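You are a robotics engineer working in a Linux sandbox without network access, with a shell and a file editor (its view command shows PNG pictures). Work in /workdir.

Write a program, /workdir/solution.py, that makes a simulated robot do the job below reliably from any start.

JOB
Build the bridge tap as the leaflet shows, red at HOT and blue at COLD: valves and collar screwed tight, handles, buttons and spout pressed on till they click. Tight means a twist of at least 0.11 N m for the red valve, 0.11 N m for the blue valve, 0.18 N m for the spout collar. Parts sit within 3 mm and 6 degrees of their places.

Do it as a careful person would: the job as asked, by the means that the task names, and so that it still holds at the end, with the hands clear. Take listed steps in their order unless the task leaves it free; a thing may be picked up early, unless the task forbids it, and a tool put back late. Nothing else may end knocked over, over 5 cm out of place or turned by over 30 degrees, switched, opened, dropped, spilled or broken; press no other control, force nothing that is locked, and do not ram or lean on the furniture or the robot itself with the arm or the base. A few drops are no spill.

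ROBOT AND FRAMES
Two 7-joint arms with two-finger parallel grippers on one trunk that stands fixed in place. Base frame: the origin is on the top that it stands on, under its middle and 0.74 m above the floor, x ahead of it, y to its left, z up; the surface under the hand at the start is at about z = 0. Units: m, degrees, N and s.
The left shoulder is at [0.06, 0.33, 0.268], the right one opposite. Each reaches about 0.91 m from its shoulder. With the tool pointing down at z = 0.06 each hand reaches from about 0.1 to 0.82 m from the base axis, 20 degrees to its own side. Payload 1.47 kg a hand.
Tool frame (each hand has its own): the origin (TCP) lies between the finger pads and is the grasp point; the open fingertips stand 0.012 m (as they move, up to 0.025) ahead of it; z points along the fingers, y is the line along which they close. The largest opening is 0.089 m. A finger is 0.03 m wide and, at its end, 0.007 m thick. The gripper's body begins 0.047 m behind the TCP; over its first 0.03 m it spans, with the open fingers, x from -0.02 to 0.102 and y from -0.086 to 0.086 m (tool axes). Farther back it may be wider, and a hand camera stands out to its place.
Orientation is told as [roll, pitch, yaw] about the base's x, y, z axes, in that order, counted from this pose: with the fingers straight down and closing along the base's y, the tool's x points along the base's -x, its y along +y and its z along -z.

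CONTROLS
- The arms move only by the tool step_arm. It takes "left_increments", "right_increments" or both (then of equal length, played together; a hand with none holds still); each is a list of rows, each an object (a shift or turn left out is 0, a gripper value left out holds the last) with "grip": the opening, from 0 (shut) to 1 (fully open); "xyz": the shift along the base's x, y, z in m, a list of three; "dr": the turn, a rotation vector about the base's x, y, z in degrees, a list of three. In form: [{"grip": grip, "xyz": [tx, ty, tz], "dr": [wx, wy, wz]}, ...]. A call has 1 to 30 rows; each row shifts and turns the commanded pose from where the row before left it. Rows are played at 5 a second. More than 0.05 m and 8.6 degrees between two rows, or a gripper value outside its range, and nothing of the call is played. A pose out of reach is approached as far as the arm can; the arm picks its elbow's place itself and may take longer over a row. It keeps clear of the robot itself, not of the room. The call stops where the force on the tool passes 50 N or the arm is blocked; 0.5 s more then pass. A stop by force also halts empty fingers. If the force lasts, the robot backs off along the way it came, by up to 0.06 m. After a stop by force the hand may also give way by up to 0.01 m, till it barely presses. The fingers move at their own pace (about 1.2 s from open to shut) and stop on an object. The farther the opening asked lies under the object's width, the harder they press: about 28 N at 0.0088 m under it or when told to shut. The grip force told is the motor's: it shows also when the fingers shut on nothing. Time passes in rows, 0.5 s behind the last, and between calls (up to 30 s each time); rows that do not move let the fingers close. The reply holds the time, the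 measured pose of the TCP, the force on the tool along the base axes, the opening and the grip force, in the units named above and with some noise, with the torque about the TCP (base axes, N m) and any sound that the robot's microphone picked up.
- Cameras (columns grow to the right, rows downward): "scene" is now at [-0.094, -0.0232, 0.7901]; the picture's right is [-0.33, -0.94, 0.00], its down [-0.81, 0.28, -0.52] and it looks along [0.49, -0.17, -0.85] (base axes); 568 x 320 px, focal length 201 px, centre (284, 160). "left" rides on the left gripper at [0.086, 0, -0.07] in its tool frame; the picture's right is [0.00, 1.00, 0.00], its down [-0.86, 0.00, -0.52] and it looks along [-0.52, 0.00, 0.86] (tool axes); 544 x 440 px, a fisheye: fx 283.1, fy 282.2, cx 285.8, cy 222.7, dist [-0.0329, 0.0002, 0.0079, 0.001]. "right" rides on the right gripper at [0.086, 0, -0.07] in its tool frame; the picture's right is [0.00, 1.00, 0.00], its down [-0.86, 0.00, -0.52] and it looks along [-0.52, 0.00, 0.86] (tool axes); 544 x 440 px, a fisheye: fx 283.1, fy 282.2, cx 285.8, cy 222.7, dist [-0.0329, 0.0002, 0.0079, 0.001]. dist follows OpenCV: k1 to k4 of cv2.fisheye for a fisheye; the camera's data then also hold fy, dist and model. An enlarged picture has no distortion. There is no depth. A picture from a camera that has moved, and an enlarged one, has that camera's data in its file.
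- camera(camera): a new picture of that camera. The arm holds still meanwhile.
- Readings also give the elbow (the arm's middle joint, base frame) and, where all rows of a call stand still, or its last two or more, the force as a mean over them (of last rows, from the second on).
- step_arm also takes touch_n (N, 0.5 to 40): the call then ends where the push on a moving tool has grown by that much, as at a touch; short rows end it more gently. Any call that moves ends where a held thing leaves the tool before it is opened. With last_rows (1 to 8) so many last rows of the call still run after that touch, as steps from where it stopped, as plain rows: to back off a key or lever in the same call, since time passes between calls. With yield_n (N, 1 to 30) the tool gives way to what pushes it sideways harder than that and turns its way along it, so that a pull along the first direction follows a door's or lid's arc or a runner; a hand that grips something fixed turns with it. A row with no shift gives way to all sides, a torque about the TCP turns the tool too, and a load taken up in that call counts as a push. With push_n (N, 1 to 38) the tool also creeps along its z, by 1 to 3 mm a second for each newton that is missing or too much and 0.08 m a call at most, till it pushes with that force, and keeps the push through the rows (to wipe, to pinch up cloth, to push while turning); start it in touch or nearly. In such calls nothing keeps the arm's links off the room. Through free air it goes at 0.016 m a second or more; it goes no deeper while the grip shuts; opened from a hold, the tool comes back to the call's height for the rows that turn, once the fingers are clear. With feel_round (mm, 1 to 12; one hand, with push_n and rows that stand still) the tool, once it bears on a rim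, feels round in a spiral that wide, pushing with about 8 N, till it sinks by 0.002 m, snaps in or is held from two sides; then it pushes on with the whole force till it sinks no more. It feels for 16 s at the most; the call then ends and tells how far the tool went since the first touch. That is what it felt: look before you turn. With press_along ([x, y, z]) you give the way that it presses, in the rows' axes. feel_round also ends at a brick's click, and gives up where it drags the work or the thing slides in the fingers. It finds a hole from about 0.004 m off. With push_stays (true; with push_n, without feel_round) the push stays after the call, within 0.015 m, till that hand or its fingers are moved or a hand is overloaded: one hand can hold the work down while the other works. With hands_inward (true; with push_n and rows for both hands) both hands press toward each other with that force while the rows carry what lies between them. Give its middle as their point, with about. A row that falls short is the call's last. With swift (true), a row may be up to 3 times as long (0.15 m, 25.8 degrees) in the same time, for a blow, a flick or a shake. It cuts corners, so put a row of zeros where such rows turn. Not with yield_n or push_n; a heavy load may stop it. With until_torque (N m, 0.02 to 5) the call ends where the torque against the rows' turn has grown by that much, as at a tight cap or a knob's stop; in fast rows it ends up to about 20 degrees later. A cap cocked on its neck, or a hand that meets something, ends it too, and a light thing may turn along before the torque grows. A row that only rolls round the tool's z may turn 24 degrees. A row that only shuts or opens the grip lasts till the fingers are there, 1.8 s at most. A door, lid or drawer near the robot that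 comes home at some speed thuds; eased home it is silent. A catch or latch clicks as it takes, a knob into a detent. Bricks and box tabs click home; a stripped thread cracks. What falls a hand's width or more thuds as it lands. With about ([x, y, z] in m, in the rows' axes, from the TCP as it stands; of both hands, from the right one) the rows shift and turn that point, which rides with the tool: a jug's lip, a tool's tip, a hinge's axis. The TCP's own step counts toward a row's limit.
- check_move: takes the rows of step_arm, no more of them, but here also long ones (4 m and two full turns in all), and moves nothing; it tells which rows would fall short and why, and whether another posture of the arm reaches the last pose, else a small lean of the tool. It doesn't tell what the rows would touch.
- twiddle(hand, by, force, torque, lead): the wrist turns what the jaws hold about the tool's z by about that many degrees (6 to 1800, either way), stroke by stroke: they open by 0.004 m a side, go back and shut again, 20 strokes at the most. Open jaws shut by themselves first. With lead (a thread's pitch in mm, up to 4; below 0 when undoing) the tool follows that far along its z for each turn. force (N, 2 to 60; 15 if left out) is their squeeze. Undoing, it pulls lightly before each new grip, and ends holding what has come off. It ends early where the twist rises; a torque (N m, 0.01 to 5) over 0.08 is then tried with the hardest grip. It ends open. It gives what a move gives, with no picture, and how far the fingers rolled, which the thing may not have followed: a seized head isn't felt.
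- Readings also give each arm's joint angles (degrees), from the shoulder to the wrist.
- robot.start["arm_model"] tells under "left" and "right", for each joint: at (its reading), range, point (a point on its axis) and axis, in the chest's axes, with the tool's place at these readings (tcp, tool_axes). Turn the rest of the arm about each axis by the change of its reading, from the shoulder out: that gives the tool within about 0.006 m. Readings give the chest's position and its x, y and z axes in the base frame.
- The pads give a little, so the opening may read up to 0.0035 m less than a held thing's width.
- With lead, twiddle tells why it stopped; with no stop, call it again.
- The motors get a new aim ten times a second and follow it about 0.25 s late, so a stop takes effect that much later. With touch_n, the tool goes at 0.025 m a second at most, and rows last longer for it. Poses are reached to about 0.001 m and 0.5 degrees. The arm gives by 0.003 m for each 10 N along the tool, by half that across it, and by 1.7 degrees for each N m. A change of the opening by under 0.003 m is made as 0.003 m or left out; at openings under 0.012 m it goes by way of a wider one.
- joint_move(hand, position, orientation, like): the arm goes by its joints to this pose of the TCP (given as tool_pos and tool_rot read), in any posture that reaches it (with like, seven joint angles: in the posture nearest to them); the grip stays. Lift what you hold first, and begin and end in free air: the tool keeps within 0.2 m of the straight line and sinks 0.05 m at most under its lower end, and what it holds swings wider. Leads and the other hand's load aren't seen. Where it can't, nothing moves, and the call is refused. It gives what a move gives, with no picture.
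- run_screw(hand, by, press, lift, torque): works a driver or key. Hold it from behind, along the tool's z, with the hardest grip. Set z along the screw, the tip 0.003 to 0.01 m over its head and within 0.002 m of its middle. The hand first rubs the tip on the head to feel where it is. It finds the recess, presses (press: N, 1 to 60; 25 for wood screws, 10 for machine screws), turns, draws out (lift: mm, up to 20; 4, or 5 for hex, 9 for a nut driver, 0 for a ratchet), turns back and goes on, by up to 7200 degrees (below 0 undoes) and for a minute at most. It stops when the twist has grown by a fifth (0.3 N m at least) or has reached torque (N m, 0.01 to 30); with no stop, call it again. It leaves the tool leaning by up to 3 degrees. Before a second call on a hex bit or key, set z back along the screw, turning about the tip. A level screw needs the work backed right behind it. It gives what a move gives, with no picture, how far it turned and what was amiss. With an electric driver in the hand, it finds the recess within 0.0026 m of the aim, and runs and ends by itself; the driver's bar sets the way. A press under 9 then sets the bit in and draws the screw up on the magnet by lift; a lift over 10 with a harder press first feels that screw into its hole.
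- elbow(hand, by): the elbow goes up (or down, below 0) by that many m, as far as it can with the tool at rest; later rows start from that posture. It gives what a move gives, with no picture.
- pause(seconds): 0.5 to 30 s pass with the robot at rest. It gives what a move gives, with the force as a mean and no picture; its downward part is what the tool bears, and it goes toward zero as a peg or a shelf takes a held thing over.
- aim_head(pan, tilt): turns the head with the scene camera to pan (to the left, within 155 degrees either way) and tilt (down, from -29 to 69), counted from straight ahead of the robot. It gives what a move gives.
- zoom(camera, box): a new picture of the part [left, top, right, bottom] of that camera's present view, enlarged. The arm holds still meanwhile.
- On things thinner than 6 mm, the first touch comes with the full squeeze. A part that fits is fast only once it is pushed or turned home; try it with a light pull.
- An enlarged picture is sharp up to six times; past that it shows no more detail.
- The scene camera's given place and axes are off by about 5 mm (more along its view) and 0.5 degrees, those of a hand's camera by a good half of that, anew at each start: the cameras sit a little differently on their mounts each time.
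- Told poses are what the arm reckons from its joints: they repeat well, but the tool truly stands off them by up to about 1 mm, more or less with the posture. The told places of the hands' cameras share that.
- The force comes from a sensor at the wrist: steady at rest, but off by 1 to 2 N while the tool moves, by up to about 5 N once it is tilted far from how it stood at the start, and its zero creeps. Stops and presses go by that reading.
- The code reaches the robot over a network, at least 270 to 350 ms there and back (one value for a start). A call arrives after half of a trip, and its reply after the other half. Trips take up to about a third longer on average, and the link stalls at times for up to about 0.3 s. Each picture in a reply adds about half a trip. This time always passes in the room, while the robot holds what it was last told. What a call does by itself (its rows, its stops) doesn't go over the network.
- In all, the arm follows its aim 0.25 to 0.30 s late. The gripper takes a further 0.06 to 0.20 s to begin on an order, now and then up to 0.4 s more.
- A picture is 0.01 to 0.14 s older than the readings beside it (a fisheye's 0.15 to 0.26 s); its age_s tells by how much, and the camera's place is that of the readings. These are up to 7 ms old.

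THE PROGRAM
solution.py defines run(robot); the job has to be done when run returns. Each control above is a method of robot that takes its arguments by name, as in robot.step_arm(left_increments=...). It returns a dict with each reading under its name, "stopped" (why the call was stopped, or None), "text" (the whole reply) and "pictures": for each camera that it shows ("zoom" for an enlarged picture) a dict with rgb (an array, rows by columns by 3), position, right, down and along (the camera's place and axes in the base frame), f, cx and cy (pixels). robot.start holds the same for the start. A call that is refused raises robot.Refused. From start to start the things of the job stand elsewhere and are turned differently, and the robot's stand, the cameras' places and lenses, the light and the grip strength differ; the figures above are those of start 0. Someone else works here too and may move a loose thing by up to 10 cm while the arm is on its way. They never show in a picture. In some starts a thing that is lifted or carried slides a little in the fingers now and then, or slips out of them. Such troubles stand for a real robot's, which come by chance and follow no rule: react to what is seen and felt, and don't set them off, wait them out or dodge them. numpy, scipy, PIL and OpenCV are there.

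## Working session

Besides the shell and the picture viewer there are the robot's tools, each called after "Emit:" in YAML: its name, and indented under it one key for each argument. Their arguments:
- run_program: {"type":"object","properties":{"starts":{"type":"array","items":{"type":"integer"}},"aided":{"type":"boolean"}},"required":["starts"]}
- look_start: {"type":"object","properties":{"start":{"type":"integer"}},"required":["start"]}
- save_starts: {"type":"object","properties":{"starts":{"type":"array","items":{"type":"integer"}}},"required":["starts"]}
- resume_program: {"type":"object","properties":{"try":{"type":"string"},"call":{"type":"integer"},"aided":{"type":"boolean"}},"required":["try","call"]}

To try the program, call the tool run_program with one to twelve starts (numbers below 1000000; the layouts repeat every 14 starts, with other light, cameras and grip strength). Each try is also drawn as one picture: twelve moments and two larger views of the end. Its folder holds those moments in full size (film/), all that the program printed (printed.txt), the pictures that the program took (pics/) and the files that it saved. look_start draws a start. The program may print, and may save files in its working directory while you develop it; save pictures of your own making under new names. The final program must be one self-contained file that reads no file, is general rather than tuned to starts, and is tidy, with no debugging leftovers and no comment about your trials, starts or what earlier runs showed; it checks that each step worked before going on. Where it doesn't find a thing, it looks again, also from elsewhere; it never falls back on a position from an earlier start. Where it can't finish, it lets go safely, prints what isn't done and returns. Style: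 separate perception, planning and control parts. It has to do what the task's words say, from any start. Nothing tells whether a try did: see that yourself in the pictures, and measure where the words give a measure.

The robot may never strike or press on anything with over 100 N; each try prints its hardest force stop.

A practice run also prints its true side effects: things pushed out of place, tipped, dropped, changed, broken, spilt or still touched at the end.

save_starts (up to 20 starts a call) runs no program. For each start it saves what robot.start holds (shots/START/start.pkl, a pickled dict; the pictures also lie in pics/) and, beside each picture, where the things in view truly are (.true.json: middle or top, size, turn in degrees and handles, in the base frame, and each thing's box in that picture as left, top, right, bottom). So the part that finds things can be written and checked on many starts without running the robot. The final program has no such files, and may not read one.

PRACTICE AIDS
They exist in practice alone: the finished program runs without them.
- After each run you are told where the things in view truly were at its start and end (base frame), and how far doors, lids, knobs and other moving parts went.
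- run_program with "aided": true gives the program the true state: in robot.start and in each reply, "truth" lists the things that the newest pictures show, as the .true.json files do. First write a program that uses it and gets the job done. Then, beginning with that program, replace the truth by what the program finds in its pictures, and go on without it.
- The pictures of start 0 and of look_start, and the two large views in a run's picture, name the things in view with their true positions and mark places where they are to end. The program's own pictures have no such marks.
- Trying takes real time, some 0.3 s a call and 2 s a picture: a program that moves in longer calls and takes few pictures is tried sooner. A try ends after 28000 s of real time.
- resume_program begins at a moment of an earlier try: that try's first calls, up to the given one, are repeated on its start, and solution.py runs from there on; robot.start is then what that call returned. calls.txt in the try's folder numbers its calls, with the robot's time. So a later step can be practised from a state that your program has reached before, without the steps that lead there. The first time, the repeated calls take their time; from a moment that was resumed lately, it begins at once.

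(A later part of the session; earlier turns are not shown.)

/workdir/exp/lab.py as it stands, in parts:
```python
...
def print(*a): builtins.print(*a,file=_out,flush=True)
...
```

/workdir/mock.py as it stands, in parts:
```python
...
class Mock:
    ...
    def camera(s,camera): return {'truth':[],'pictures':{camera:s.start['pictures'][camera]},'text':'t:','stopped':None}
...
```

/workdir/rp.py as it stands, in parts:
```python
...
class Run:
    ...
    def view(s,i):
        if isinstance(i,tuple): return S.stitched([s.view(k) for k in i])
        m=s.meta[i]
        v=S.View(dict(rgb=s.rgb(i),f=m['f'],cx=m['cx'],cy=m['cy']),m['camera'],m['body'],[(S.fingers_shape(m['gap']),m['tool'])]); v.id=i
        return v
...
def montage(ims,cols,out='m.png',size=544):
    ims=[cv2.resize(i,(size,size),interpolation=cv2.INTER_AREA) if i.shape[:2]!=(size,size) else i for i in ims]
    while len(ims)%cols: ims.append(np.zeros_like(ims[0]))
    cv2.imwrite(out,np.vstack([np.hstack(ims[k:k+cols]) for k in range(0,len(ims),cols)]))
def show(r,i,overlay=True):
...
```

View /workdir/m.png

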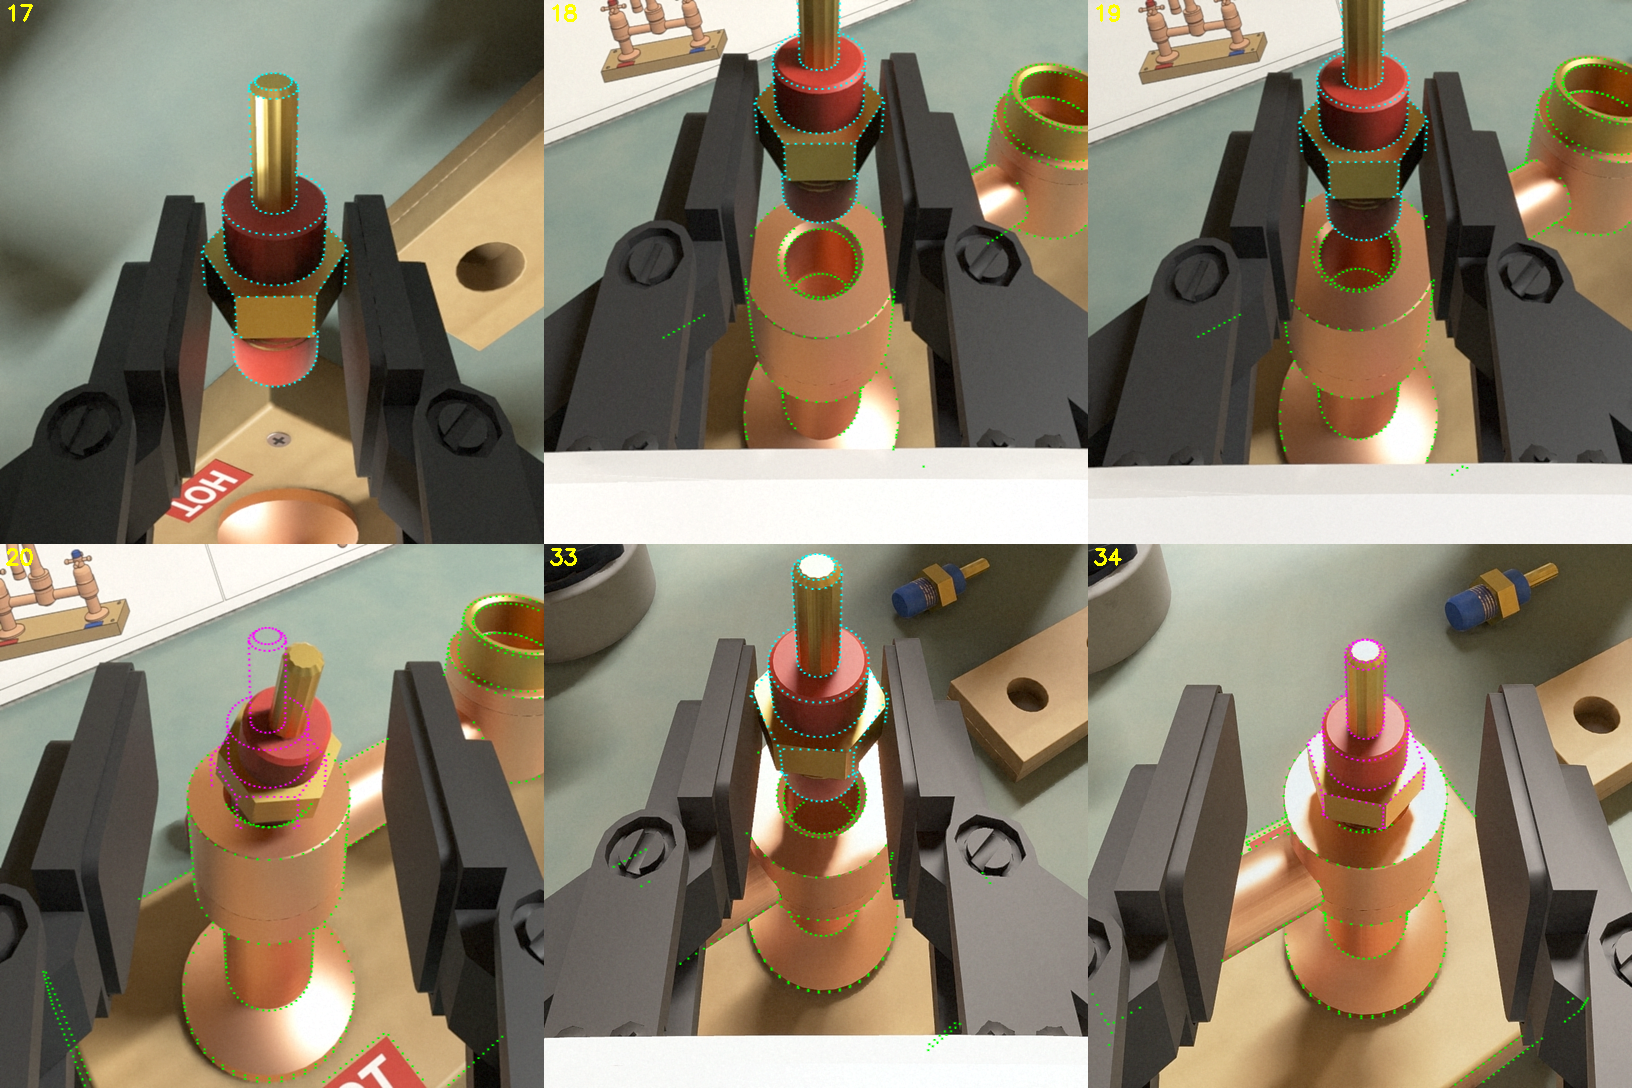

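```bash
cd /workdir && head -c 600 runs/023_start1/calls.txt; echo; awk '$1>=366 && $1<=383' runs/023_start1/moves.txt | cut -c1-240;  awk '$1>=444 && $1<=464' runs/023_start1/moves.txt | cut -c1-250
```

```text
1 4.2 s joint_move
2 6.1 s step_arm
3 8.2 s step_arm
4 11.6 s joint_move
5 15.0 s joint_move
6 16.1 s step_arm
7 18.2 s step_arm
8 19.3 s step_arm
9 19.6 s zoom
10 21.7 s step_arm
11 22.8 s step_arm
12 23.2 s zoom
13 24.9 s step_arm
14 25.9 s step_arm
15 26.3 s zoom
16 28.0 s zoom
17 28.6 s zoom
18 29.1 s zoom
19 29.6 s zoom
20 34.4 s joint_move
21 37.7 s joint_move
22 38.8 s step_arm
23 41.3 s step_arm
24 44.8 s joint_move
25 48.3 s joint_move
26 49.4 s step_arm
27 51.5 s step_arm
28 52.6 s step_arm
29 52.9 s zoom
30 54.8 s step_arm
31 55.9 s step_arm
32 56.3 s zoom
33 58.0 s step_arm
34 59.1
366 632.6 step l (5, {'xyz': [0.0, 0.0, 0.01], 'dr': [0.0, 0.0, 0.0]})  | [0.1183, -0.1889, 0.0796] [0.3, 0.1, -20.0] F [0.2, 0.2, -0.9] M [-0.02, -0.01, 0.0] 0.0372 28.2 [  84.   21.   -0.  115.    0.   44. -116.]  
368 635.5 join l [  86.    4.   -6.  121.   -0.   39. -117.]  | [0.1552, -0.1954, 0.2014] [-13.3, -7.2, -15.6] F [0.4, -0.1, -0.7] M [0.03, 0.02, -0.01] 0.0372 28.4 [  80.    4.   -0.  122.   -1.   39. -116.]  
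369 637.1 join l [  58.  -24.   -0.  141.    0.   64. -122.]  | [0.2405, 0.0404, 0.2256] [0.2, 0.2, -0.3] F [0.4, -0.3, -0.9] M [0.06, 0.02, 0.0] 0.0372 27.6 [  58.  -25.    0.  141.    0.   64. -122.]  
370 638.2 step l (1, {})  | [0.2405, 0.04, 0.2253] [0.2, 0.2, -0.3] F [0.3, 0.0, -0.8] M [0.03, 0.0, 0.0] 0.0372 28.0 [  58.  -25.    0.  141.    0.   64. -122.]  
371 639.7 step l (3, {'xyz': [0.0, 0.0, -0.004], 'dr': [0.0, 0.0, 0.0]}) {'touch_n': 5} | [0.2405, 0.04, 0.213] [0.2, 0.2, -0.3] F [0.0, 0.6, -0.6] M [-0.08, -0.04, 0.0] 0.0372 27.8 [  58.  -24.    0.  143.    0.   62. -122.]  
373 641.5 step l (1, {'xyz': [0.001, 0.0001, -0.0096], 'dr': [0.0842, -1.691, 0.0069]})  | [0.2408, 0.0399, 0.2036] [0.4, -1.4, -0.3] F [0.0, -0.1, -0.8] M [0.04, -0.03, 0.0] 0.0372 28.2 [  58.  -24.    1.  144.   -1.   59. -121.]  
374 642.6 step l (1, {'xyz': [0.0007, 0.0002, -0.0002], 'dr': [-0.1075, -0.09, 0.0032]})  | [0.2419, 0.0398, 0.2032] [0.4, -1.4, -0.3] F [0.0, -0.1, -0.7] M [0.03, -0.03, 0.0] 0.0372 28.1 [  58.  -24.    1.  144.   -1.   59. -121.]  
375 643.7 step l (1, {'xyz': [-0.0004, 0.0003, 0.0002], 'dr': [-0.1075, -0.09, 0.0032]})  | [0.2418, 0.0398, 0.2033] [0.4, -1.4, -0.3] F [0.1, -0.2, -0.7] M [0.04, -0.02, 0.0] 0.0372 27.7 [  58.  -24.    1.  144.   -1.   59. -121.]  
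377 645.5 step l (1, {'xyz': [-0.0001, 0.0003, -0.0002], 'dr': [-0.1158, 0.5193, 0.0003]})  | [0.2421, 0.041, 0.2041] [-0.1, -0.8, -0.3] F [0.3, 0.0, -0.5] M [0.03, 0.0, 0.0] 0.0372 28.2 [  58.  -24.    0.  144.   -0.   59. -122.]  
378 646.6 step l (1, {'xyz': [-0.0004, -0.0009, -0.001], 'dr': [0.381, -0.0833, 0.0083]})  | [0.241, 0.0399, 0.2023] [0.4, -0.9, -0.3] F [0.1, 0.1, -0.4] M [0.0, -0.02, 0.0] 0.0372 27.3 [  58.  -24.    1.  144.   -1.   59. -121.]  
379 647.6 step l (1, {'xyz': [0.0007, 0.0002, 0.0008], 'dr': [-0.1184, 0.0193, 0.0008]})  | [0.242, 0.0399, 0.2033] [0.4, -0.9, -0.3] F [0.1, 0.6, -0.5] M [-0.06, -0.02, 0.0] 0.0372 27.2 [  58.  -23.    1.  144.   -1.   59. -122.]  
380 652.6 step l (20, {'xyz': [0.0, 0.0, -0.003], 'dr': [0.0, 0.0, 0.0]}) {'touch_n': 4} | [0.2421, 0.0395, 0.1451] [0.2, -0.9, -0.2] F [1.5, 0.8, 3.0] M [-0.1, 0.07, 0.01] 0.0372 27.8 [  57.  -18.    1.  150.   -1.   48. -121.]  
381 654.1 step l (1, {'grip': 0.5574})  | [0.2418, 0.0401, 0.1435] [0.3, -0.9, -0.2] F [0.4, 0.7, 0.2] M [-0.07, 0.03, 0.0] 0.0491 0.0 [  57.  -18.    1.  150.   -1.   47. -121.]  
382 656.2 step l (6, {'xyz': [-0.0, -0.0, 0.0042], 'dr': [0.0, 0.0, 0.0]}) {'touch_n': 7} | [0.2415, 0.0404, 0.1685] [0.2, -0.9, -0.2] F [0.3, 0.3, -0.5] M [-0.01, 0.03, -0.01] 0.0491 0.1 [  57.  -21.    1.  148.   -1.   52. -122.]  
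383 657.5 step l (2, {'xyz': [-0.0001, -0.0, 0.0125], 'dr': [0.0, 0.0, 0.0]})  | [0.2417, 0.0403, 0.1936] [0.2, -0.9, -0.2] F [0.5, -0.1, -0.1] M [0.03, 0.04, 0.0] 0.0491 0.1 [  57.  -23.    1.  145.   -1.   57. -122.]  
445 756.1 step l (2, {'xyz': [-0.0, -0.0003, -0.0055], 'dr': [-0.1319, 0.0043, 0.0655]})  | [0.2297, 0.0397, 0.199] [0.3, -0.3, -134.6] F [0.4, 0.1, -0.3] M [0.0, 0.03, 0.02] 0.0441 26.8 [ 51. -25.   8. 146.   4.  59. 101.]  
446 757.2 step l (1, {'xyz': [0.0006, -0.0004, 0.0002], 'dr': [0.0905, -0.2033, -0.3688]})  | [0.2309, 0.0396, 0.1993] [0.4, -0.3, -135.1] F [0.1, -0.2, -0.4] M [0.04, -0.01, 0.02] 0.0441 26.4 [ 51. -25.   8. 146.   4.  59. 101.]  
447 758.3 step l (1, {'xyz': [-0.0006, -0.0003, -0.0001], 'dr': [0.1604, -0.133, 0.1309]})  | [0.2298, 0.0395, 0.1999] [0.8, 0.0, -135.2] F [0.6, -0.3, -0.9] M [0.06, 0.05, 0.01] 0.0441 26.1 [ 51. -25.   8. 146.   4.  58. 101.]  
449 760.4 step l (1, {'xyz': [0.0005, -0.0001, -0.0007], 'dr': [0.1949, 0.2524, 0.2558]})  | [0.2304, 0.0387, 0.1988] [0.0, 0.1, -134.7] F [0.3, 0.4, -0.7] M [-0.03, 0.02, 0.01] 0.0441 26.5 [ 50. -24.   8. 145.   4.  59. 102.]  
450 761.5 step l (1, {'xyz': [-0.0001, 0.0007, 0.0004], 'dr': [-0.4411, -0.2437, -0.2444]})  | [0.2305, 0.0397, 0.1986] [0.7, 0.0, -135.2] F [0.0, 0.1, -0.4] M [0.01, -0.03, 0.01] 0.0441 27.0 [ 51. -25.   8. 146.   4.  58. 101.]  
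451 762.6 step l (1, {'xyz': [-0.0002, -0.0003, 0.0006], 'dr': [0.1241, 0.1818, 0.2558]})  | [0.2305, 0.0398, 0.1993] [0.7, 0.0, -135.1] F [0.3, 0.2, -0.3] M [0.0, 0.02, 0.01] 0.0441 26.6 [ 51. -25.   8. 146.   4.  58. 101.]  
452 764.8 step l (8, {'xyz': [0.0, 0.0, -0.003], 'dr': [0.0, 0.0, 0.0]}) {'touch_n': 4} | [0.23, 0.0395, 0.1842] [0.6, 0.0, -134.6] F [0.0, 0.6, -0.8] M [0.0, -0.02, 0.01] 0.0441 26.2 [ 50. -24.   9. 148.   4.  56. 102.]  stopped in row 7 (left hand)
453 772.1 step l (3, {}) {'push_n': 8, 'feel_round': 4} | [0.2295, 0.04, 0.1771] [1.0, -0.1, -134.8] F [0.5, 0.2, 1.0] M [0.02, 0.03, 0.01] 0.0441 26.9 [ 50. -24.  10. 149.   5.  54. 101.]  stopped in row 3 (left hand): it sank and bears again, or is
454 773.1 step l (1, {'xyz': [0.0, 0.0, -0.0014], 'dr': [0.0, 0.0, 0.0]}) {'touch_n': 4} | [0.2294, 0.04, 0.177] [0.9, -0.1, -134.8] F [0.2, 0.4, 2.8] M [0.02, 0.06, 0.01] 0.0441 27.5 [ 50. -24.  10. 149.   5.  54. 101.]  
455 774.6 step l (3, {'xyz': [-0.0, 0.0, -0.003]})  | [0.2298, 0.0397, 0.1769] [0.8, -0.1, -134.8] F [-1.0, 3.3, 9.2] M [0.13, 0.12, 0.01] 0.0441 27.2 [ 50. -24.  10. 149.   5.  54. 101.]  
456 776.1 step l (3, {'xyz': [-0.0001, 0.0003, -0.003]})  | [0.2297, 0.0398, 0.1768] [1.0, -0.1, -134.8] F [-1.3, 3.7, 14.4] M [0.18, 0.14, 0.01] 0.0441 26.8 [ 50. -24.  10. 149.   5.  54. 101.]  
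457 777.6 step l (3, {'xyz': [-0.0002, 0.0004, -0.0015]})  | [0.2298, 0.0398, 0.1767] [1.1, -0.1, -134.8] F [-1.8, 4.9, 16.6] M [0.16, 0.14, 0.0] 0.0441 26.9 [ 50. -24.  10. 149.   5.  54. 101.]  
458 779.1 step l (3, {'xyz': [-0.0002, 0.0005, -0.0015]})  | [0.2298, 0.0396, 0.1766] [1.1, -0.1, -134.8] F [-2.9, 6.9, 20.8] M [0.17, 0.17, 0.01] 0.0441 26.8 [ 50. -24.  10. 149.   5.  54. 101.]  
459 780.6 step l (3, {'xyz': [-0.0003, 0.0007, -0.0015]})  | [0.23, 0.0401, 0.1756] [1.3, -0.2, -134.8] F [-3.3, 5.2, 19.8] M [0.1, 0.11, 0.02] 0.0441 27.0 [ 50. -24.  10. 149.   5.  53. 101.] snap 
460 782.1 step l (3, {'xyz': [-0.0005, 0.0006, 0.006]})  | [0.2298, 0.0402, 0.1756] [1.5, -0.2, -134.8] F [3.1, -2.4, 5.6] M [-0.06, -0.01, 0.01] 0.0441 26.9 [ 50. -24.  10. 149.   5.  53. 101.]  
461 783.6 step l (3, {'xyz': [0.0004, -0.0003, 0.0018]})  | [0.2298, 0.0402, 0.1756] [1.5, -0.2, -134.8] F [3.7, -3.6, 3.3] M [-0.09, -0.03, 0.01] 0.0441 26.5 [ 50. -24.  10. 149.   5.  53. 101.]  
462 785.0 step l (3, {'xyz': [0.0004, -0.0005, 0.0011]})  | [0.2299, 0.0402, 0.1756] [1.4, -0.2, -134.8] F [2.5, -2.7, 0.7] M [-0.14, -0.07, 0.01] 0.0441 26.9 [ 50. -24.  10. 149.   5.  53. 101.]  
463 786.5 step l (1, {'grip': 0.6475})  | [0.2283, 0.0417, 0.1741] [1.0, 0.2, -134.8] F [0.1, -0.1, 0.3] M [0.02, -0.01, 0.0] 0.058 0.2 [ 50. -24.  10. 149.   4.  53. 101.]  
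464 788.6 step l (6, {'xyz': [-0.0, 0.0, 0.0042], 'dr': [0.0, 0.0, 0.0]}) {'touch_n': 7} | [0.2285, 0.0421, 0.1992] [1.1, 0.2, -134.8] F [-0.1, 0.1, -0.1] M [0.01, -0.05, 0.0] 0.058 0.2 [ 49. -26.  10. 147.   5.  58. 101.]  
```

```bash
cd /workdir && awk '$1>=600 && $1<=617' runs/023_start1/moves.txt | cut -c1-240;  awk '$1>=645 && $1<=690' runs/023_start1/moves.txt | cut -c1-250
```

```text
600 1005.1 step r (3, {'xyz': [0.0, 0.0, -0.004], 'dr': [0.0, 0.0, 0.0]}) {'touch_n': 5} | [0.2418, 0.0416, 0.2253] [0.5, -13.5, -179.8] F [-0.2, 0.3, -0.9] M [-0.03, -0.01, 0.01] 0.0189 27.9 [ 50.  -4.   7. 122.  12.  71.  53.]  
602 1007.1 step r (2, {'xyz': [-0.001, -0.0001, -0.0053], 'dr': [0.0471, -0.8888, -0.005]})  | [0.2392, 0.0414, 0.2151] [0.1, -12.0, 179.8] F [-0.1, -0.1, -0.9] M [0.03, 0.01, -0.01] 0.0189 27.1 [ 51.  -5.   8. 124.  12.  68.  54.]  
603 1008.2 step r (1, {'xyz': [0.0006, -0.0, -0.0004], 'dr': [-0.3033, -0.278, 0.4734]})  | [0.2404, 0.0408, 0.2148] [0.7, -11.5, -179.8] F [-0.3, 0.1, -0.9] M [-0.01, -0.02, 0.0] 0.0189 27.9 [ 51.  -5.   8. 124.  11.  68.  54.]  
604 1009.2 step r (1, {'xyz': [-0.0006, 0.0006, -0.0001], 'dr': [0.2833, 0.223, -0.0486]})  | [0.2394, 0.0423, 0.2141] [0.1, -12.0, -179.7] F [-0.5, -0.3, -1.0] M [0.05, -0.05, -0.01] 0.0189 28.1 [ 51.  -5.   8. 124.  12.  68.  53.]  
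606 1011.0 step r (1, {'xyz': [0.0027, -0.0011, 0.0002], 'dr': [-0.2989, 2.9687, -0.0303]})  | [0.2421, 0.041, 0.2145] [0.3, -14.6, -179.8] F [-0.4, 0.0, -1.0] M [0.01, -0.03, -0.01] 0.0189 27.2 [ 50.  -4.   7. 123.  13.  70.  52.]  
607 1012.1 step r (1, {'xyz': [-0.0, 0.0002, -0.0002], 'dr': [-0.0922, 0.3697, 0.0251]})  | [0.2422, 0.0409, 0.2145] [0.8, -15.1, -179.9] F [-0.3, 0.1, -0.7] M [0.0, -0.03, 0.0] 0.0189 28.2 [ 50.  -3.   7. 122.  13.  71.  52.]  
608 1013.2 step r (1, {'xyz': [-0.0001, 0.0003, -0.0002], 'dr': [0.3925, -0.129, -0.0043]})  | [0.2424, 0.0412, 0.2145] [0.2, -15.0, -179.7] F [-0.3, 0.2, -0.9] M [-0.02, -0.01, 0.0] 0.0189 27.8 [ 50.  -4.   7. 122.  14.  70.  51.]  
609 1015.5 step r (6, {'xyz': [0.0, 0.0, -0.0029], 'dr': [0.0, 0.0, 0.0]}) {'touch_n': 4} | [0.2423, 0.041, 0.1995] [0.3, -15.0, -179.7] F [-0.5, -0.3, -0.3] M [-0.01, -0.01, 0.0] 0.0189 28.1 [ 50.  -3.   7. 124.  14.  68.  51.]  stopped in
610 1017.0 step r (3, {'xyz': [-0.0, -0.0, -0.003]})  | [0.2422, 0.0411, 0.1994] [0.2, -15.1, -179.7] F [-2.2, -2.3, 5.2] M [-0.05, 0.06, 0.01] 0.0189 28.0 [ 50.  -3.   7. 124.  14.  68.  51.]  
611 1018.5 step r (3, {'xyz': [-0.0002, -0.0002, -0.003]})  | [0.242, 0.0413, 0.1991] [0.2, -15.2, -179.6] F [-4.0, -4.8, 11.5] M [-0.13, 0.16, 0.03] 0.0189 27.7 [ 50.  -2.   7. 124.  14.  68.  50.]  
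612 1020.0 step r (3, {'xyz': [-0.0004, -0.0005, -0.0015]})  | [0.2418, 0.0412, 0.1989] [0.1, -15.1, -179.5] F [-4.0, -4.0, 12.8] M [-0.08, 0.18, 0.03] 0.0189 28.1 [ 50.  -3.   7. 124.  14.  68.  50.]  
613 1021.5 step r (3, {'xyz': [-0.0004, -0.0004, -0.0015]})  | [0.2405, 0.0404, 0.1953] [0.3, -15.4, -179.5] F [-4.6, -3.6, 9.1] M [-0.14, 0.27, 0.03] 0.0189 28.1 [ 50.  -2.   8. 124.  14.  67.  50.] snap 
614 1023.0 step r (3, {'xyz': [-0.0006, -0.0005, 0.003]})  | [0.2404, 0.0402, 0.1954] [0.2, -15.2, -179.6] F [-2.7, 0.6, 3.3] M [-0.04, 0.18, -0.01] 0.0189 27.8 [ 50.  -2.   8. 125.  14.  67.  50.]  
615 1024.5 step r (3, {'xyz': [-0.0003, 0.0001, 0.0013]})  | [0.2403, 0.0402, 0.1954] [0.3, -15.0, -179.7] F [0.2, 3.0, -1.4] M [-0.1, 0.05, -0.01] 0.0189 28.1 [ 50.  -3.   8. 125.  14.  67.  51.]  
616 1026.0 step r (1, {'grip': 0.3491})  | [0.2403, 0.0401, 0.1954] [0.4, -15.0, -179.8] F [-0.1, 0.0, -0.9] M [0.0, 0.01, -0.01] 0.0309 0.1 [ 50.  -3.   8. 125.  14.  67.  51.]  
617 1027.8 step r (5, {'xyz': [0.0007, 0.0, 0.005], 'dr': [0.0, 0.0, 0.0]}) {'touch_n': 7} | [0.2442, 0.0393, 0.2196] [0.4, -15.0, -179.8] F [-0.4, -0.1, -1.1] M [0.02, -0.02, -0.01] 0.0309 0.1 [ 49.  -4.   7. 122.  14.  71.  51.]  
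645 1071.5 step r (1, {'xyz': [0.0004, 0.0003, 0.0007], 'dr': [-0.0575, -0.1693, 0.0005]})  | [0.2402, -0.142, 0.2146] [0.0, 1.3, 159.9] F [0.0, -0.2, -0.8] M [0.03, -0.02, -0.01] 0.0189 28.0 [ 44. -44.   2. 156.   0.  68.  66.]  
646 1072.6 step r (1, {'xyz': [-0.0009, -0.0005, -0.0006], 'dr': [0.0548, 0.4285, -0.0014]})  | [0.2389, -0.1429, 0.2134] [0.1, 0.8, 159.9] F [-0.2, -0.2, -0.8] M [0.03, -0.04, 0.0] 0.0189 28.2 [ 44. -44.   2. 156.   1.  68.  66.]  
648 1075.2 step r (1, {'xyz': [0.0008, 0.0001, 0.0022], 'dr': [-0.7221, -1.8833, -0.0027]})  | [0.2398, -0.1429, 0.2159] [0.2, 2.5, 159.9] F [-0.3, -0.1, -0.6] M [0.02, -0.05, -0.01] 0.0189 27.7 [ 44. -44.   3. 156.  -0.  68.  67.]  
649 1077.3 step r (6, {'xyz': [0.0, 0.0, -0.0029], 'dr': [0.0, 0.0, 0.0]}) {'touch_n': 4} | [0.239, -0.1431, 0.1989] [0.2, 2.5, 159.9] F [-0.1, -0.1, -0.7] M [0.03, -0.02, -0.01] 0.0189 28.0 [ 44. -44.   4. 158.   0.  65.  67.]  
650 1078.8 step r (3, {'xyz': [0.0, 0.0, -0.003]})  | [0.2389, -0.1431, 0.1973] [0.2, 2.4, 159.9] F [-1.8, 0.1, 1.9] M [0.07, 0.03, 0.0] 0.0189 28.1 [ 44. -44.   4. 158.   0.  64.  67.]  
651 1080.3 step r (3, {'xyz': [-0.0002, 0.0, -0.003]})  | [0.2389, -0.1429, 0.197] [0.2, 2.3, 159.9] F [-2.9, -2.6, 7.9] M [-0.01, 0.16, 0.03] 0.0189 28.2 [ 44. -44.   4. 158.   0.  64.  67.]  
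652 1081.8 step r (3, {'xyz': [-0.0003, -0.0002, -0.003]})  | [0.2389, -0.1429, 0.1969] [0.1, 2.2, 160.0] F [-4.7, -3.1, 13.8] M [-0.03, 0.28, 0.04] 0.0189 28.2 [ 44. -44.   4. 158.   0.  64.  66.]  
653 1083.3 step r (3, {'xyz': [-0.0004, -0.0003, -0.0015]})  | [0.239, -0.1428, 0.1969] [0.2, 2.2, 160.0] F [-5.6, -4.2, 16.3] M [-0.04, 0.32, 0.05] 0.0189 27.8 [ 44. -44.   4. 158.   0.  64.  66.]  
654 1084.8 step r (3, {'xyz': [-0.0005, -0.0004, -0.0015]})  | [0.2389, -0.1429, 0.1969] [0.0, 2.3, 160.0] F [-3.7, -3.7, 18.8] M [-0.05, 0.32, 0.04] 0.0189 27.8 [ 44. -44.   4. 159.   0.  64.  66.]  
655 1086.3 step r (3, {'xyz': [-0.0003, -0.0004, -0.0015]})  | [0.2389, -0.1429, 0.1968] [0.0, 2.3, 160.0] F [-4.3, -4.3, 20.8] M [-0.08, 0.35, 0.04] 0.0189 28.2 [ 44. -44.   4. 159.   0.  64.  66.]  
656 1087.8 step r (3, {'xyz': [-0.0004, -0.0004, -0.0015]})  | [0.2389, -0.1429, 0.1968] [0.0, 2.2, 160.0] F [-5.6, -6.0, 25.0] M [-0.13, 0.43, 0.06] 0.0189 28.2 [ 44. -44.   4. 159.   0.  64.  66.]  
657 1089.2 step r (3, {'xyz': [-0.0005, -0.0006, -0.0015]})  | [0.2388, -0.1429, 0.1968] [-0.2, 2.3, 160.0] F [-3.2, -4.6, 25.7] M [-0.11, 0.38, 0.05] 0.0189 27.7 [ 44. -44.   4. 159.   0.  64.  66.]  
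658 1090.7 step r (3, {'xyz': [-0.0003, -0.0004, -0.0015]})  | [0.2388, -0.1429, 0.1964] [-0.4, 2.3, 160.0] F [-4.0, -3.3, 28.8] M [-0.09, 0.43, 0.04] 0.0189 28.3 [ 44. -44.   3. 159.   0.  64.  66.]  
659 1092.2 step r (3, {'xyz': [-0.0004, -0.0003, -0.0015]})  | [0.2388, -0.1429, 0.1964] [-0.4, 2.3, 160.0] F [-4.6, -4.0, 30.8] M [-0.08, 0.48, 0.04] 0.0189 27.7 [ 44. -44.   3. 159.   0.  64.  66.]  
660 1093.7 step r (3, {'xyz': [-0.0004, -0.0004, -0.0015]})  | [0.2387, -0.1428, 0.1963] [-0.4, 2.4, 160.0] F [-3.1, -6.1, 34.6] M [-0.15, 0.48, 0.06] 0.0189 28.2 [ 44. -44.   4. 159.   0.  64.  66.]  
661 1095.2 step r (3, {'xyz': [-0.0003, -0.0006, -0.0015]})  | [0.2387, -0.1429, 0.1963] [-0.6, 2.4, 160.0] F [-3.2, -4.3, 35.7] M [-0.12, 0.5, 0.05] 0.0189 27.8 [ 44. -44.   4. 159.   1.  64.  66.]  
662 1096.7 step r (3, {'xyz': [-0.0003, -0.0004, -0.0015]})  | [0.2388, -0.1429, 0.1963] [-0.6, 2.3, 160.0] F [-4.8, -5.9, 39.7] M [-0.16, 0.56, 0.06] 0.0189 28.1 [ 44. -44.   3. 159.   1.  64.  66.]  
663 1098.2 step r (3, {'xyz': [-0.0004, -0.0006, -0.0015]})  | [0.2388, -0.143, 0.1963] [-0.7, 2.3, 160.0] F [-5.1, -4.0, 41.3] M [-0.12, 0.61, 0.04] 0.0189 28.0 [ 44. -44.   3. 159.   1.  64.  66.]  
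664 1099.7 step r (3, {'xyz': [-0.0005, -0.0004, -0.0015]})  | [0.2385, -0.1437, 0.1954] [-1.4, 2.5, 160.1] F [-3.9, -7.3, 42.3] M [0.14, 0.35, 0.13] 0.0189 27.8 [ 44. -45.   3. 160.   1.  63.  66.]  
665 1101.2 step r (3, {'xyz': [-0.0005, -0.0009, 0.0129]})  | [0.2381, -0.144, 0.1955] [-1.6, 2.9, 159.9] F [5.5, 8.3, 13.8] M [0.4, -0.12, 0.01] 0.0189 28.0 [ 44. -46.   4. 160.   1.  63.  66.]  
666 1102.7 step r (3, {'xyz': [0.0008, 0.0011, 0.0043]})  | [0.238, -0.144, 0.1964] [-1.2, 2.8, 159.7] F [4.9, 7.1, 9.2] M [0.33, -0.15, -0.08] 0.0189 27.5 [ 44. -46.   4. 160.   1.  63.  67.]  
667 1104.2 step r (3, {'xyz': [0.0007, 0.0009, 0.0029]})  | [0.2379, -0.1439, 0.1966] [-0.9, 2.9, 159.7] F [7.2, 6.7, 4.5] M [0.29, -0.22, -0.09] 0.0189 28.2 [ 44. -45.   4. 160.   1.  64.  67.]  
668 1105.7 step r (3, {'xyz': [0.001, 0.0009, 0.0015]})  | [0.238, -0.1437, 0.1967] [-0.6, 2.8, 159.7] F [5.3, 6.4, 1.6] M [0.26, -0.19, -0.09] 0.0189 27.7 [ 45. -45.   3. 159.  -0.  64.  67.]  
669 1107.2 step r (3, {'xyz': [0.0007, 0.0008, 0.0007]})  | [0.2382, -0.1439, 0.1969] [-0.5, 2.6, 159.8] F [1.9, 6.2, 2.8] M [0.22, -0.08, -0.06] 0.0189 28.0 [ 45. -45.   3. 159.  -0.  64.  67.]  
670 1108.7 step r (3, {'xyz': [0.0003, 0.0008, 0.001]})  | [0.2382, -0.1438, 0.1969] [-0.3, 2.6, 159.8] F [1.9, 4.2, 1.4] M [0.17, -0.1, -0.05] 0.0189 28.1 [ 45. -44.   3. 159.  -0.  64.  67.]  
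671 1110.2 step r (3, {'xyz': [0.0003, 0.0006, 0.0006]})  | [0.2381, -0.1437, 0.1971] [0.0, 2.7, 159.8] F [2.2, 2.1, 0.3] M [0.11, -0.1, -0.03] 0.0189 28.4 [ 45. -44.   3. 159.  -0.  64.  67.]  
672 1111.7 step r (1, {'grip': 0.3491})  | [0.237, -0.1445, 0.1959] [0.4, 2.8, 159.9] F [-0.1, 0.0, -0.8] M [0.0, -0.04, 0.0] 0.0313 0.0 [ 45. -44.   4. 159.  -0.  64.  68.]  
673 1113.8 step r (6, {'xyz': [-0.0001, 0.0, 0.0042], 'dr': [0.0, 0.0, 0.0]}) {'touch_n': 7} | [0.2366, -0.1449, 0.2205] [0.4, 2.8, 159.8] F [-0.2, -0.2, -0.7] M [0.03, -0.05, 0.0] 0.0313 0.1 [ 44. -45.   4. 155.  -0.  69.  67.]  
674 1115.1 step r (2, {'xyz': [-0.0003, 0.0001, 0.0125], 'dr': [0.0, 0.0, 0.0]})  | [0.2366, -0.1445, 0.2462] [0.4, 2.8, 159.8] F [-0.1, -0.2, -0.6] M [0.05, -0.03, 0.0] 0.0313 0.1 [ 44. -46.   4. 152.  -0.  74.  67.]  
676 1117.7 step r (1, {'grip': 0.0})  | [0.2365, -0.1445, 0.2457] [0.4, 2.8, 159.9] F [0.0, -0.1, -0.7] M [0.03, -0.02, 0.0] 0.0 20.5 [ 44. -46.   4. 152.  -0.  74.  67.]  
677 1118.9 join r [ 42. -46.   5. 149.   4.  77.  75.]  | [0.2281, -0.1389, 0.2601] [0.0, 0.1, 150.1] F [-0.3, -0.3, -0.8] M [0.05, -0.05, 0.0] 0.0 19.8 [ 42. -46.   5. 149.   4.  77.  75.]  
678 1120.0 step r (1, {})  | [0.2282, -0.1389, 0.2603] [0.0, 0.1, 150.2] F [-0.1, -0.3, -0.7] M [0.05, -0.03, 0.0] 0.0 20.3 [ 42. -46.   5. 149.   4.  77.  75.]  
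680 1122.2 step r (3, {'xyz': [0.0002, 0.0001, -0.0148], 'dr': [0.0166, 0.0289, -0.0938]})  | [0.2289, -0.138, 0.2159] [0.1, 0.0, 149.7] F [-0.2, -0.4, -0.8] M [0.06, -0.04, 0.01] 0.0 19.7 [ 42. -45.   6. 156.   4.  69.  75.]  
681 1124.1 step r (5, {'xyz': [-0.0, -0.0001, -0.0026], 'dr': [0.0173, -0.0101, 0.0437]}) {'touch_n': 4} | [0.2293, -0.1382, 0.2081] [0.0, 0.1, 149.7] F [-0.4, -0.3, -0.1] M [0.03, -0.05, -0.01] 0.0 21.9 [ 42. -44.   6. 157.   4.  68.  75.]  stopped 
682 1125.6 step r (3, {'xyz': [-0.0, 0.0, -0.003]})  | [0.2295, -0.1385, 0.208] [-0.2, 0.1, 149.7] F [-1.3, -0.1, 5.1] M [0.03, 0.0, -0.01] 0.0 21.4 [ 42. -44.   6. 157.   4.  67.  74.]  
683 1127.1 step r (3, {'xyz': [-0.0001, 0.0, -0.003]})  | [0.2294, -0.1381, 0.2079] [-0.3, 0.2, 149.7] F [-1.6, -1.8, 10.8] M [-0.01, -0.03, 0.0] 0.0 22.6 [ 42. -45.   6. 157.   5.  67.  75.]  
684 1128.6 step r (3, {'xyz': [-0.0002, -0.0002, -0.0015]})  | [0.2294, -0.1379, 0.2078] [-0.3, 0.2, 149.7] F [-2.2, -3.1, 13.0] M [-0.07, -0.02, -0.01] 0.0 22.0 [ 42. -45.   6. 157.   5.  67.  75.]  
685 1130.1 step r (3, {'xyz': [-0.0002, -0.0003, -0.0015]})  | [0.2294, -0.138, 0.2077] [-0.4, 0.2, 149.7] F [-3.2, -2.6, 16.5] M [-0.04, 0.03, -0.01] 0.0 22.0 [ 42. -45.   6. 157.   5.  67.  75.]  
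686 1131.6 step r (3, {'xyz': [-0.0003, -0.0002, -0.0015]})  | [0.2295, -0.138, 0.2077] [-0.4, 0.2, 149.7] F [-4.0, -3.1, 18.5] M [-0.06, 0.04, -0.01] 0.0 22.4 [ 42. -45.   6. 157.   5.  67.  75.]  
687 1133.1 step r (3, {'xyz': [-0.0004, -0.0003, -0.0015]})  | [0.229, -0.138, 0.2066] [-0.4, 0.3, 149.7] F [-3.1, -5.6, 21.1] M [-0.11, 0.06, 0.01] 0.0 21.9 [ 42. -45.   6. 157.   5.  67.  75.] snap 
688 1134.6 step r (3, {'xyz': [-0.0004, -0.0007, 0.0065]})  | [0.2288, -0.1383, 0.2068] [-0.5, 0.3, 149.7] F [3.2, 1.2, 5.6] M [0.09, -0.09, -0.01] 0.0 22.2 [ 42. -45.   6. 157.   5.  67.  75.]  
689 1136.1 step r (3, {'xyz': [0.0004, 0.0002, 0.0019]})  | [0.2286, -0.1387, 0.2067] [-0.4, 0.1, 149.7] F [1.3, 2.4, 4.0] M [0.1, -0.06, -0.01] 0.0 21.4 [ 42. -45.   6. 157.   5.  67.  74.]  
690 1137.5 step r (3, {'xyz': [0.0002, 0.0004, 0.0014]})  | [0.228, -0.1392, 0.2069] [-0.1, 0.1, 149.7] F [1.2, 0.8, 1.8] M [0.06, -0.09, 0.0] 0.0 21.7 [ 42. -45.   6. 157.   5.  68.  74.]  
```

```bash
cd /workdir && export OMP_NUM_THREADS=1 OPENBLAS_NUM_THREADS=1; python3 rp.py 023_start1 107 108 113 99 86 50; awk '$1>=718 && $1<=730' runs/023_start1/moves.txt | cut -c1-220
```

```text
718 1177.2 step r (2, {'xyz': [-0.0003, 0.0003, -0.0057], 'dr': [0.0353, -0.0485, 0.1746]})  | [0.2231, -0.0471, 0.1791] [0.3, 0.7, 160.3] F [-0.2, -0.2, -0.7] M [0.03, -0.04, -0.01] 0.03 28.1 [ 57. -25.   3. 149.   1.  
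719 1179.1 step r (1, {'xyz': [0.0003, 0.0001, 0.0], 'dr': [0.0706, -0.097, 0.3491]})  | [0.2231, -0.0462, 0.179] [0.3, 0.7, 160.8] F [-0.2, -0.4, -0.4] M [0.06, -0.04, 0.0] 0.03 28.0 [ 57. -25.   3. 149.   1.  56.  79.]
720 1180.2 step r (1, {'xyz': [0.0003, -0.0008, 0.0001], 'dr': [0.071, -0.0967, -0.1509]})  | [0.2231, -0.0475, 0.1791] [-0.2, 0.5, 160.7] F [-0.1, -0.2, -0.8] M [0.03, -0.02, 0.0] 0.03 27.8 [ 57. -25.   3. 150.   1.  55
722 1182.1 step r (1, {'xyz': [0.0016, 0.0018, -0.0007], 'dr': [-0.4475, -0.0581, 1.03]})  | [0.2242, -0.0454, 0.1788] [0.2, 1.2, 161.8] F [-0.2, -0.2, -0.8] M [0.03, -0.04, 0.0] 0.03 27.9 [ 58. -24.   3. 149.   0.  55. 
723 1183.2 step r (1, {'xyz': [0.0005, -0.0003, -0.0004], 'dr': [0.152, 0.4773, -0.0658]})  | [0.2255, -0.0454, 0.1787] [0.3, 0.6, 161.7] F [-0.3, -0.3, -0.7] M [0.05, -0.05, 0.0] 0.03 28.0 [ 57. -24.   3. 149.   0.  56.
724 1184.3 step r (1, {'xyz': [-0.0008, -0.0003, -0.0003], 'dr': [0.0591, -0.1239, 0.0353]})  | [0.2243, -0.0462, 0.1775] [0.3, 0.7, 161.8] F [-0.3, -0.3, -0.8] M [0.05, -0.05, 0.0] 0.03 27.6 [ 58. -24.   3. 149.   1.  5
725 1186.5 step r (10, {'xyz': [0.0, 0.0, -0.0027], 'dr': [0.0, 0.0, 0.0]}) {'touch_n': 4} | [0.2242, -0.0463, 0.1655] [0.4, 0.6, 161.8] F [-0.9, -0.9, -0.3] M [0.07, -0.04, -0.01] 0.03 27.7 [ 57. -23.   3. 150.   1.  53
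726 1190.2 step r (3, {}) {'push_n': 8, 'feel_round': 4} | [0.2225, -0.0474, 0.1546] [0.2, 0.7, 161.2] F [-0.6, 0.1, 0.3] M [0.05, -0.09, 0.0] 0.03 27.9 [ 57. -23.   4. 152.   1.  51.  78.]  stopped in row 3 (right hand)
727 1191.6 step r (2, {'xyz': [0.0, 0.0, -0.0021], 'dr': [0.0, 0.0, 0.0]}) {'touch_n': 4} | [0.2225, -0.0473, 0.1545] [0.2, 0.7, 161.2] F [-0.3, 0.0, -0.2] M [0.04, -0.05, 0.0] 0.03 28.4 [ 57. -22.   4. 152.   1.  51.  7
728 1199.1 step r (3, {}) {'push_n': 8, 'feel_round': 4} | [0.2209, -0.0477, 0.1543] [-0.7, 2.6, 159.8] F [0.1, 0.2, 0.1] M [0.02, -0.03, 0.0] 0.03 28.0 [ 56. -24.   6. 153.  -0.  49.  81.]  stopped in row 3 (right hand)
729 1200.5 step r (2, {'xyz': [0.0, 0.0, -0.0021], 'dr': [0.0, 0.0, 0.0]}) {'touch_n': 4} | [0.221, -0.0477, 0.1543] [-0.7, 2.5, 159.9] F [0.0, 0.1, 0.0] M [0.01, -0.03, 0.0] 0.03 27.5 [ 56. -24.   6. 153.   0.  49.  81.
730 1202.3 step l (5, {})  | [0.2719, 0.5422, 0.3997] [0.0, 0.0, 45.0] F [0.5, 0.1, -0.1] M [0.02, 0.06, 0.01] 0.0164 0.0 [  28.  -51.  -38.  116.  -30.  107. -143.]  
```

View /workdir/m.png

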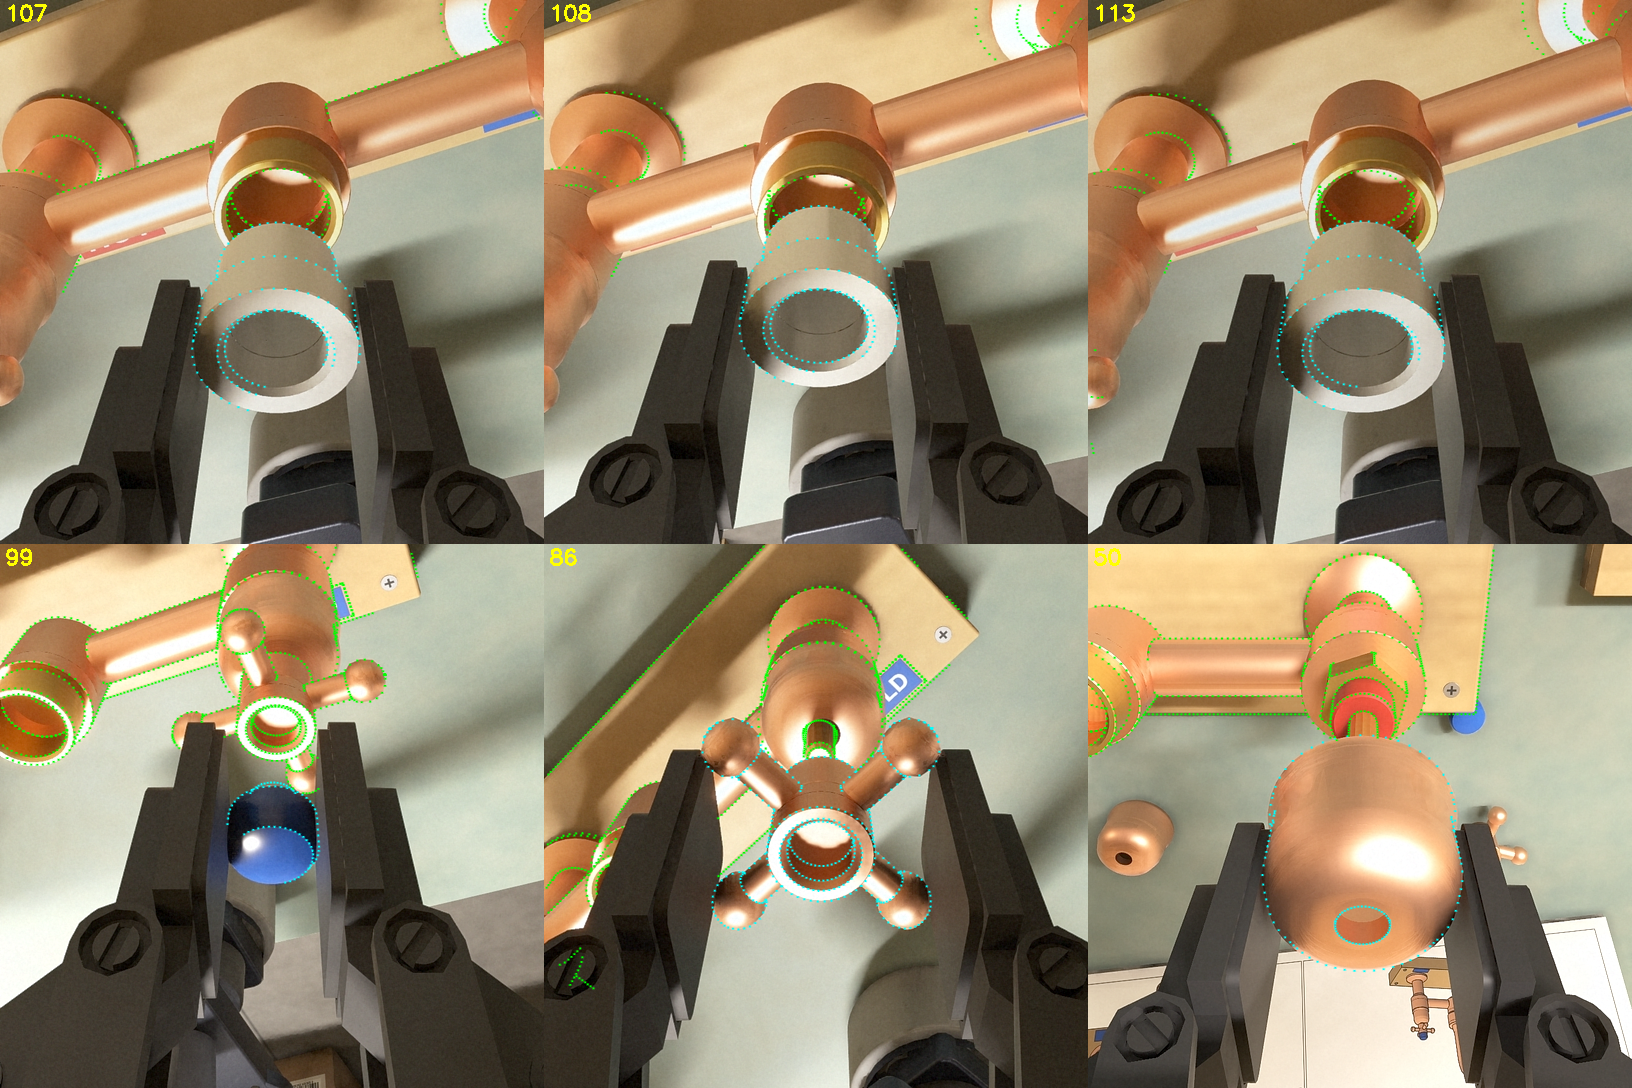

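```bash
cd /workdir && export OMP_NUM_THREADS=1 OPENBLAS_NUM_THREADS=1; cat > t20.py <<'EOF'
from rp import *
r=Run('023_start1'); ims=[]
for i in (108,71,74,38,89,65):
    v=r.view(i); im=show(r,i)
    im[v.blind]=im[v.blind]*0.6+np.array([100,0,0]); ims.append(im)
    print(i,v.eye,v.camera[:3,2],v.f)
montage(ims,3)
EOF
python3 t20.py
```

```text
108 [ 0.30252763 -0.07717478  0.24940009] [-0.47977517  0.17201883 -0.86036348] 596.0
71 [0.15510262 0.2836055  0.12320492] [ 0.44340994  0.56868879 -0.69280638] 565.1
74 [0.15359769 0.28420581 0.12331094] [ 0.43988271  0.56965183 -0.69426219] 564.5
38 [0.11404651 0.09732986 0.15030778] [-0.00581655  0.51860996 -0.85499116] 596.8
89 [ 0.30283638 -0.01837498  0.29742418] [-0.00313138  0.00121777 -0.99999436] 468.9
65 [0.35864525 0.03522061 0.2976014 ] [-4.04650847e-03 -7.48977778e-04 -9.99991532e-01] 473.7
```

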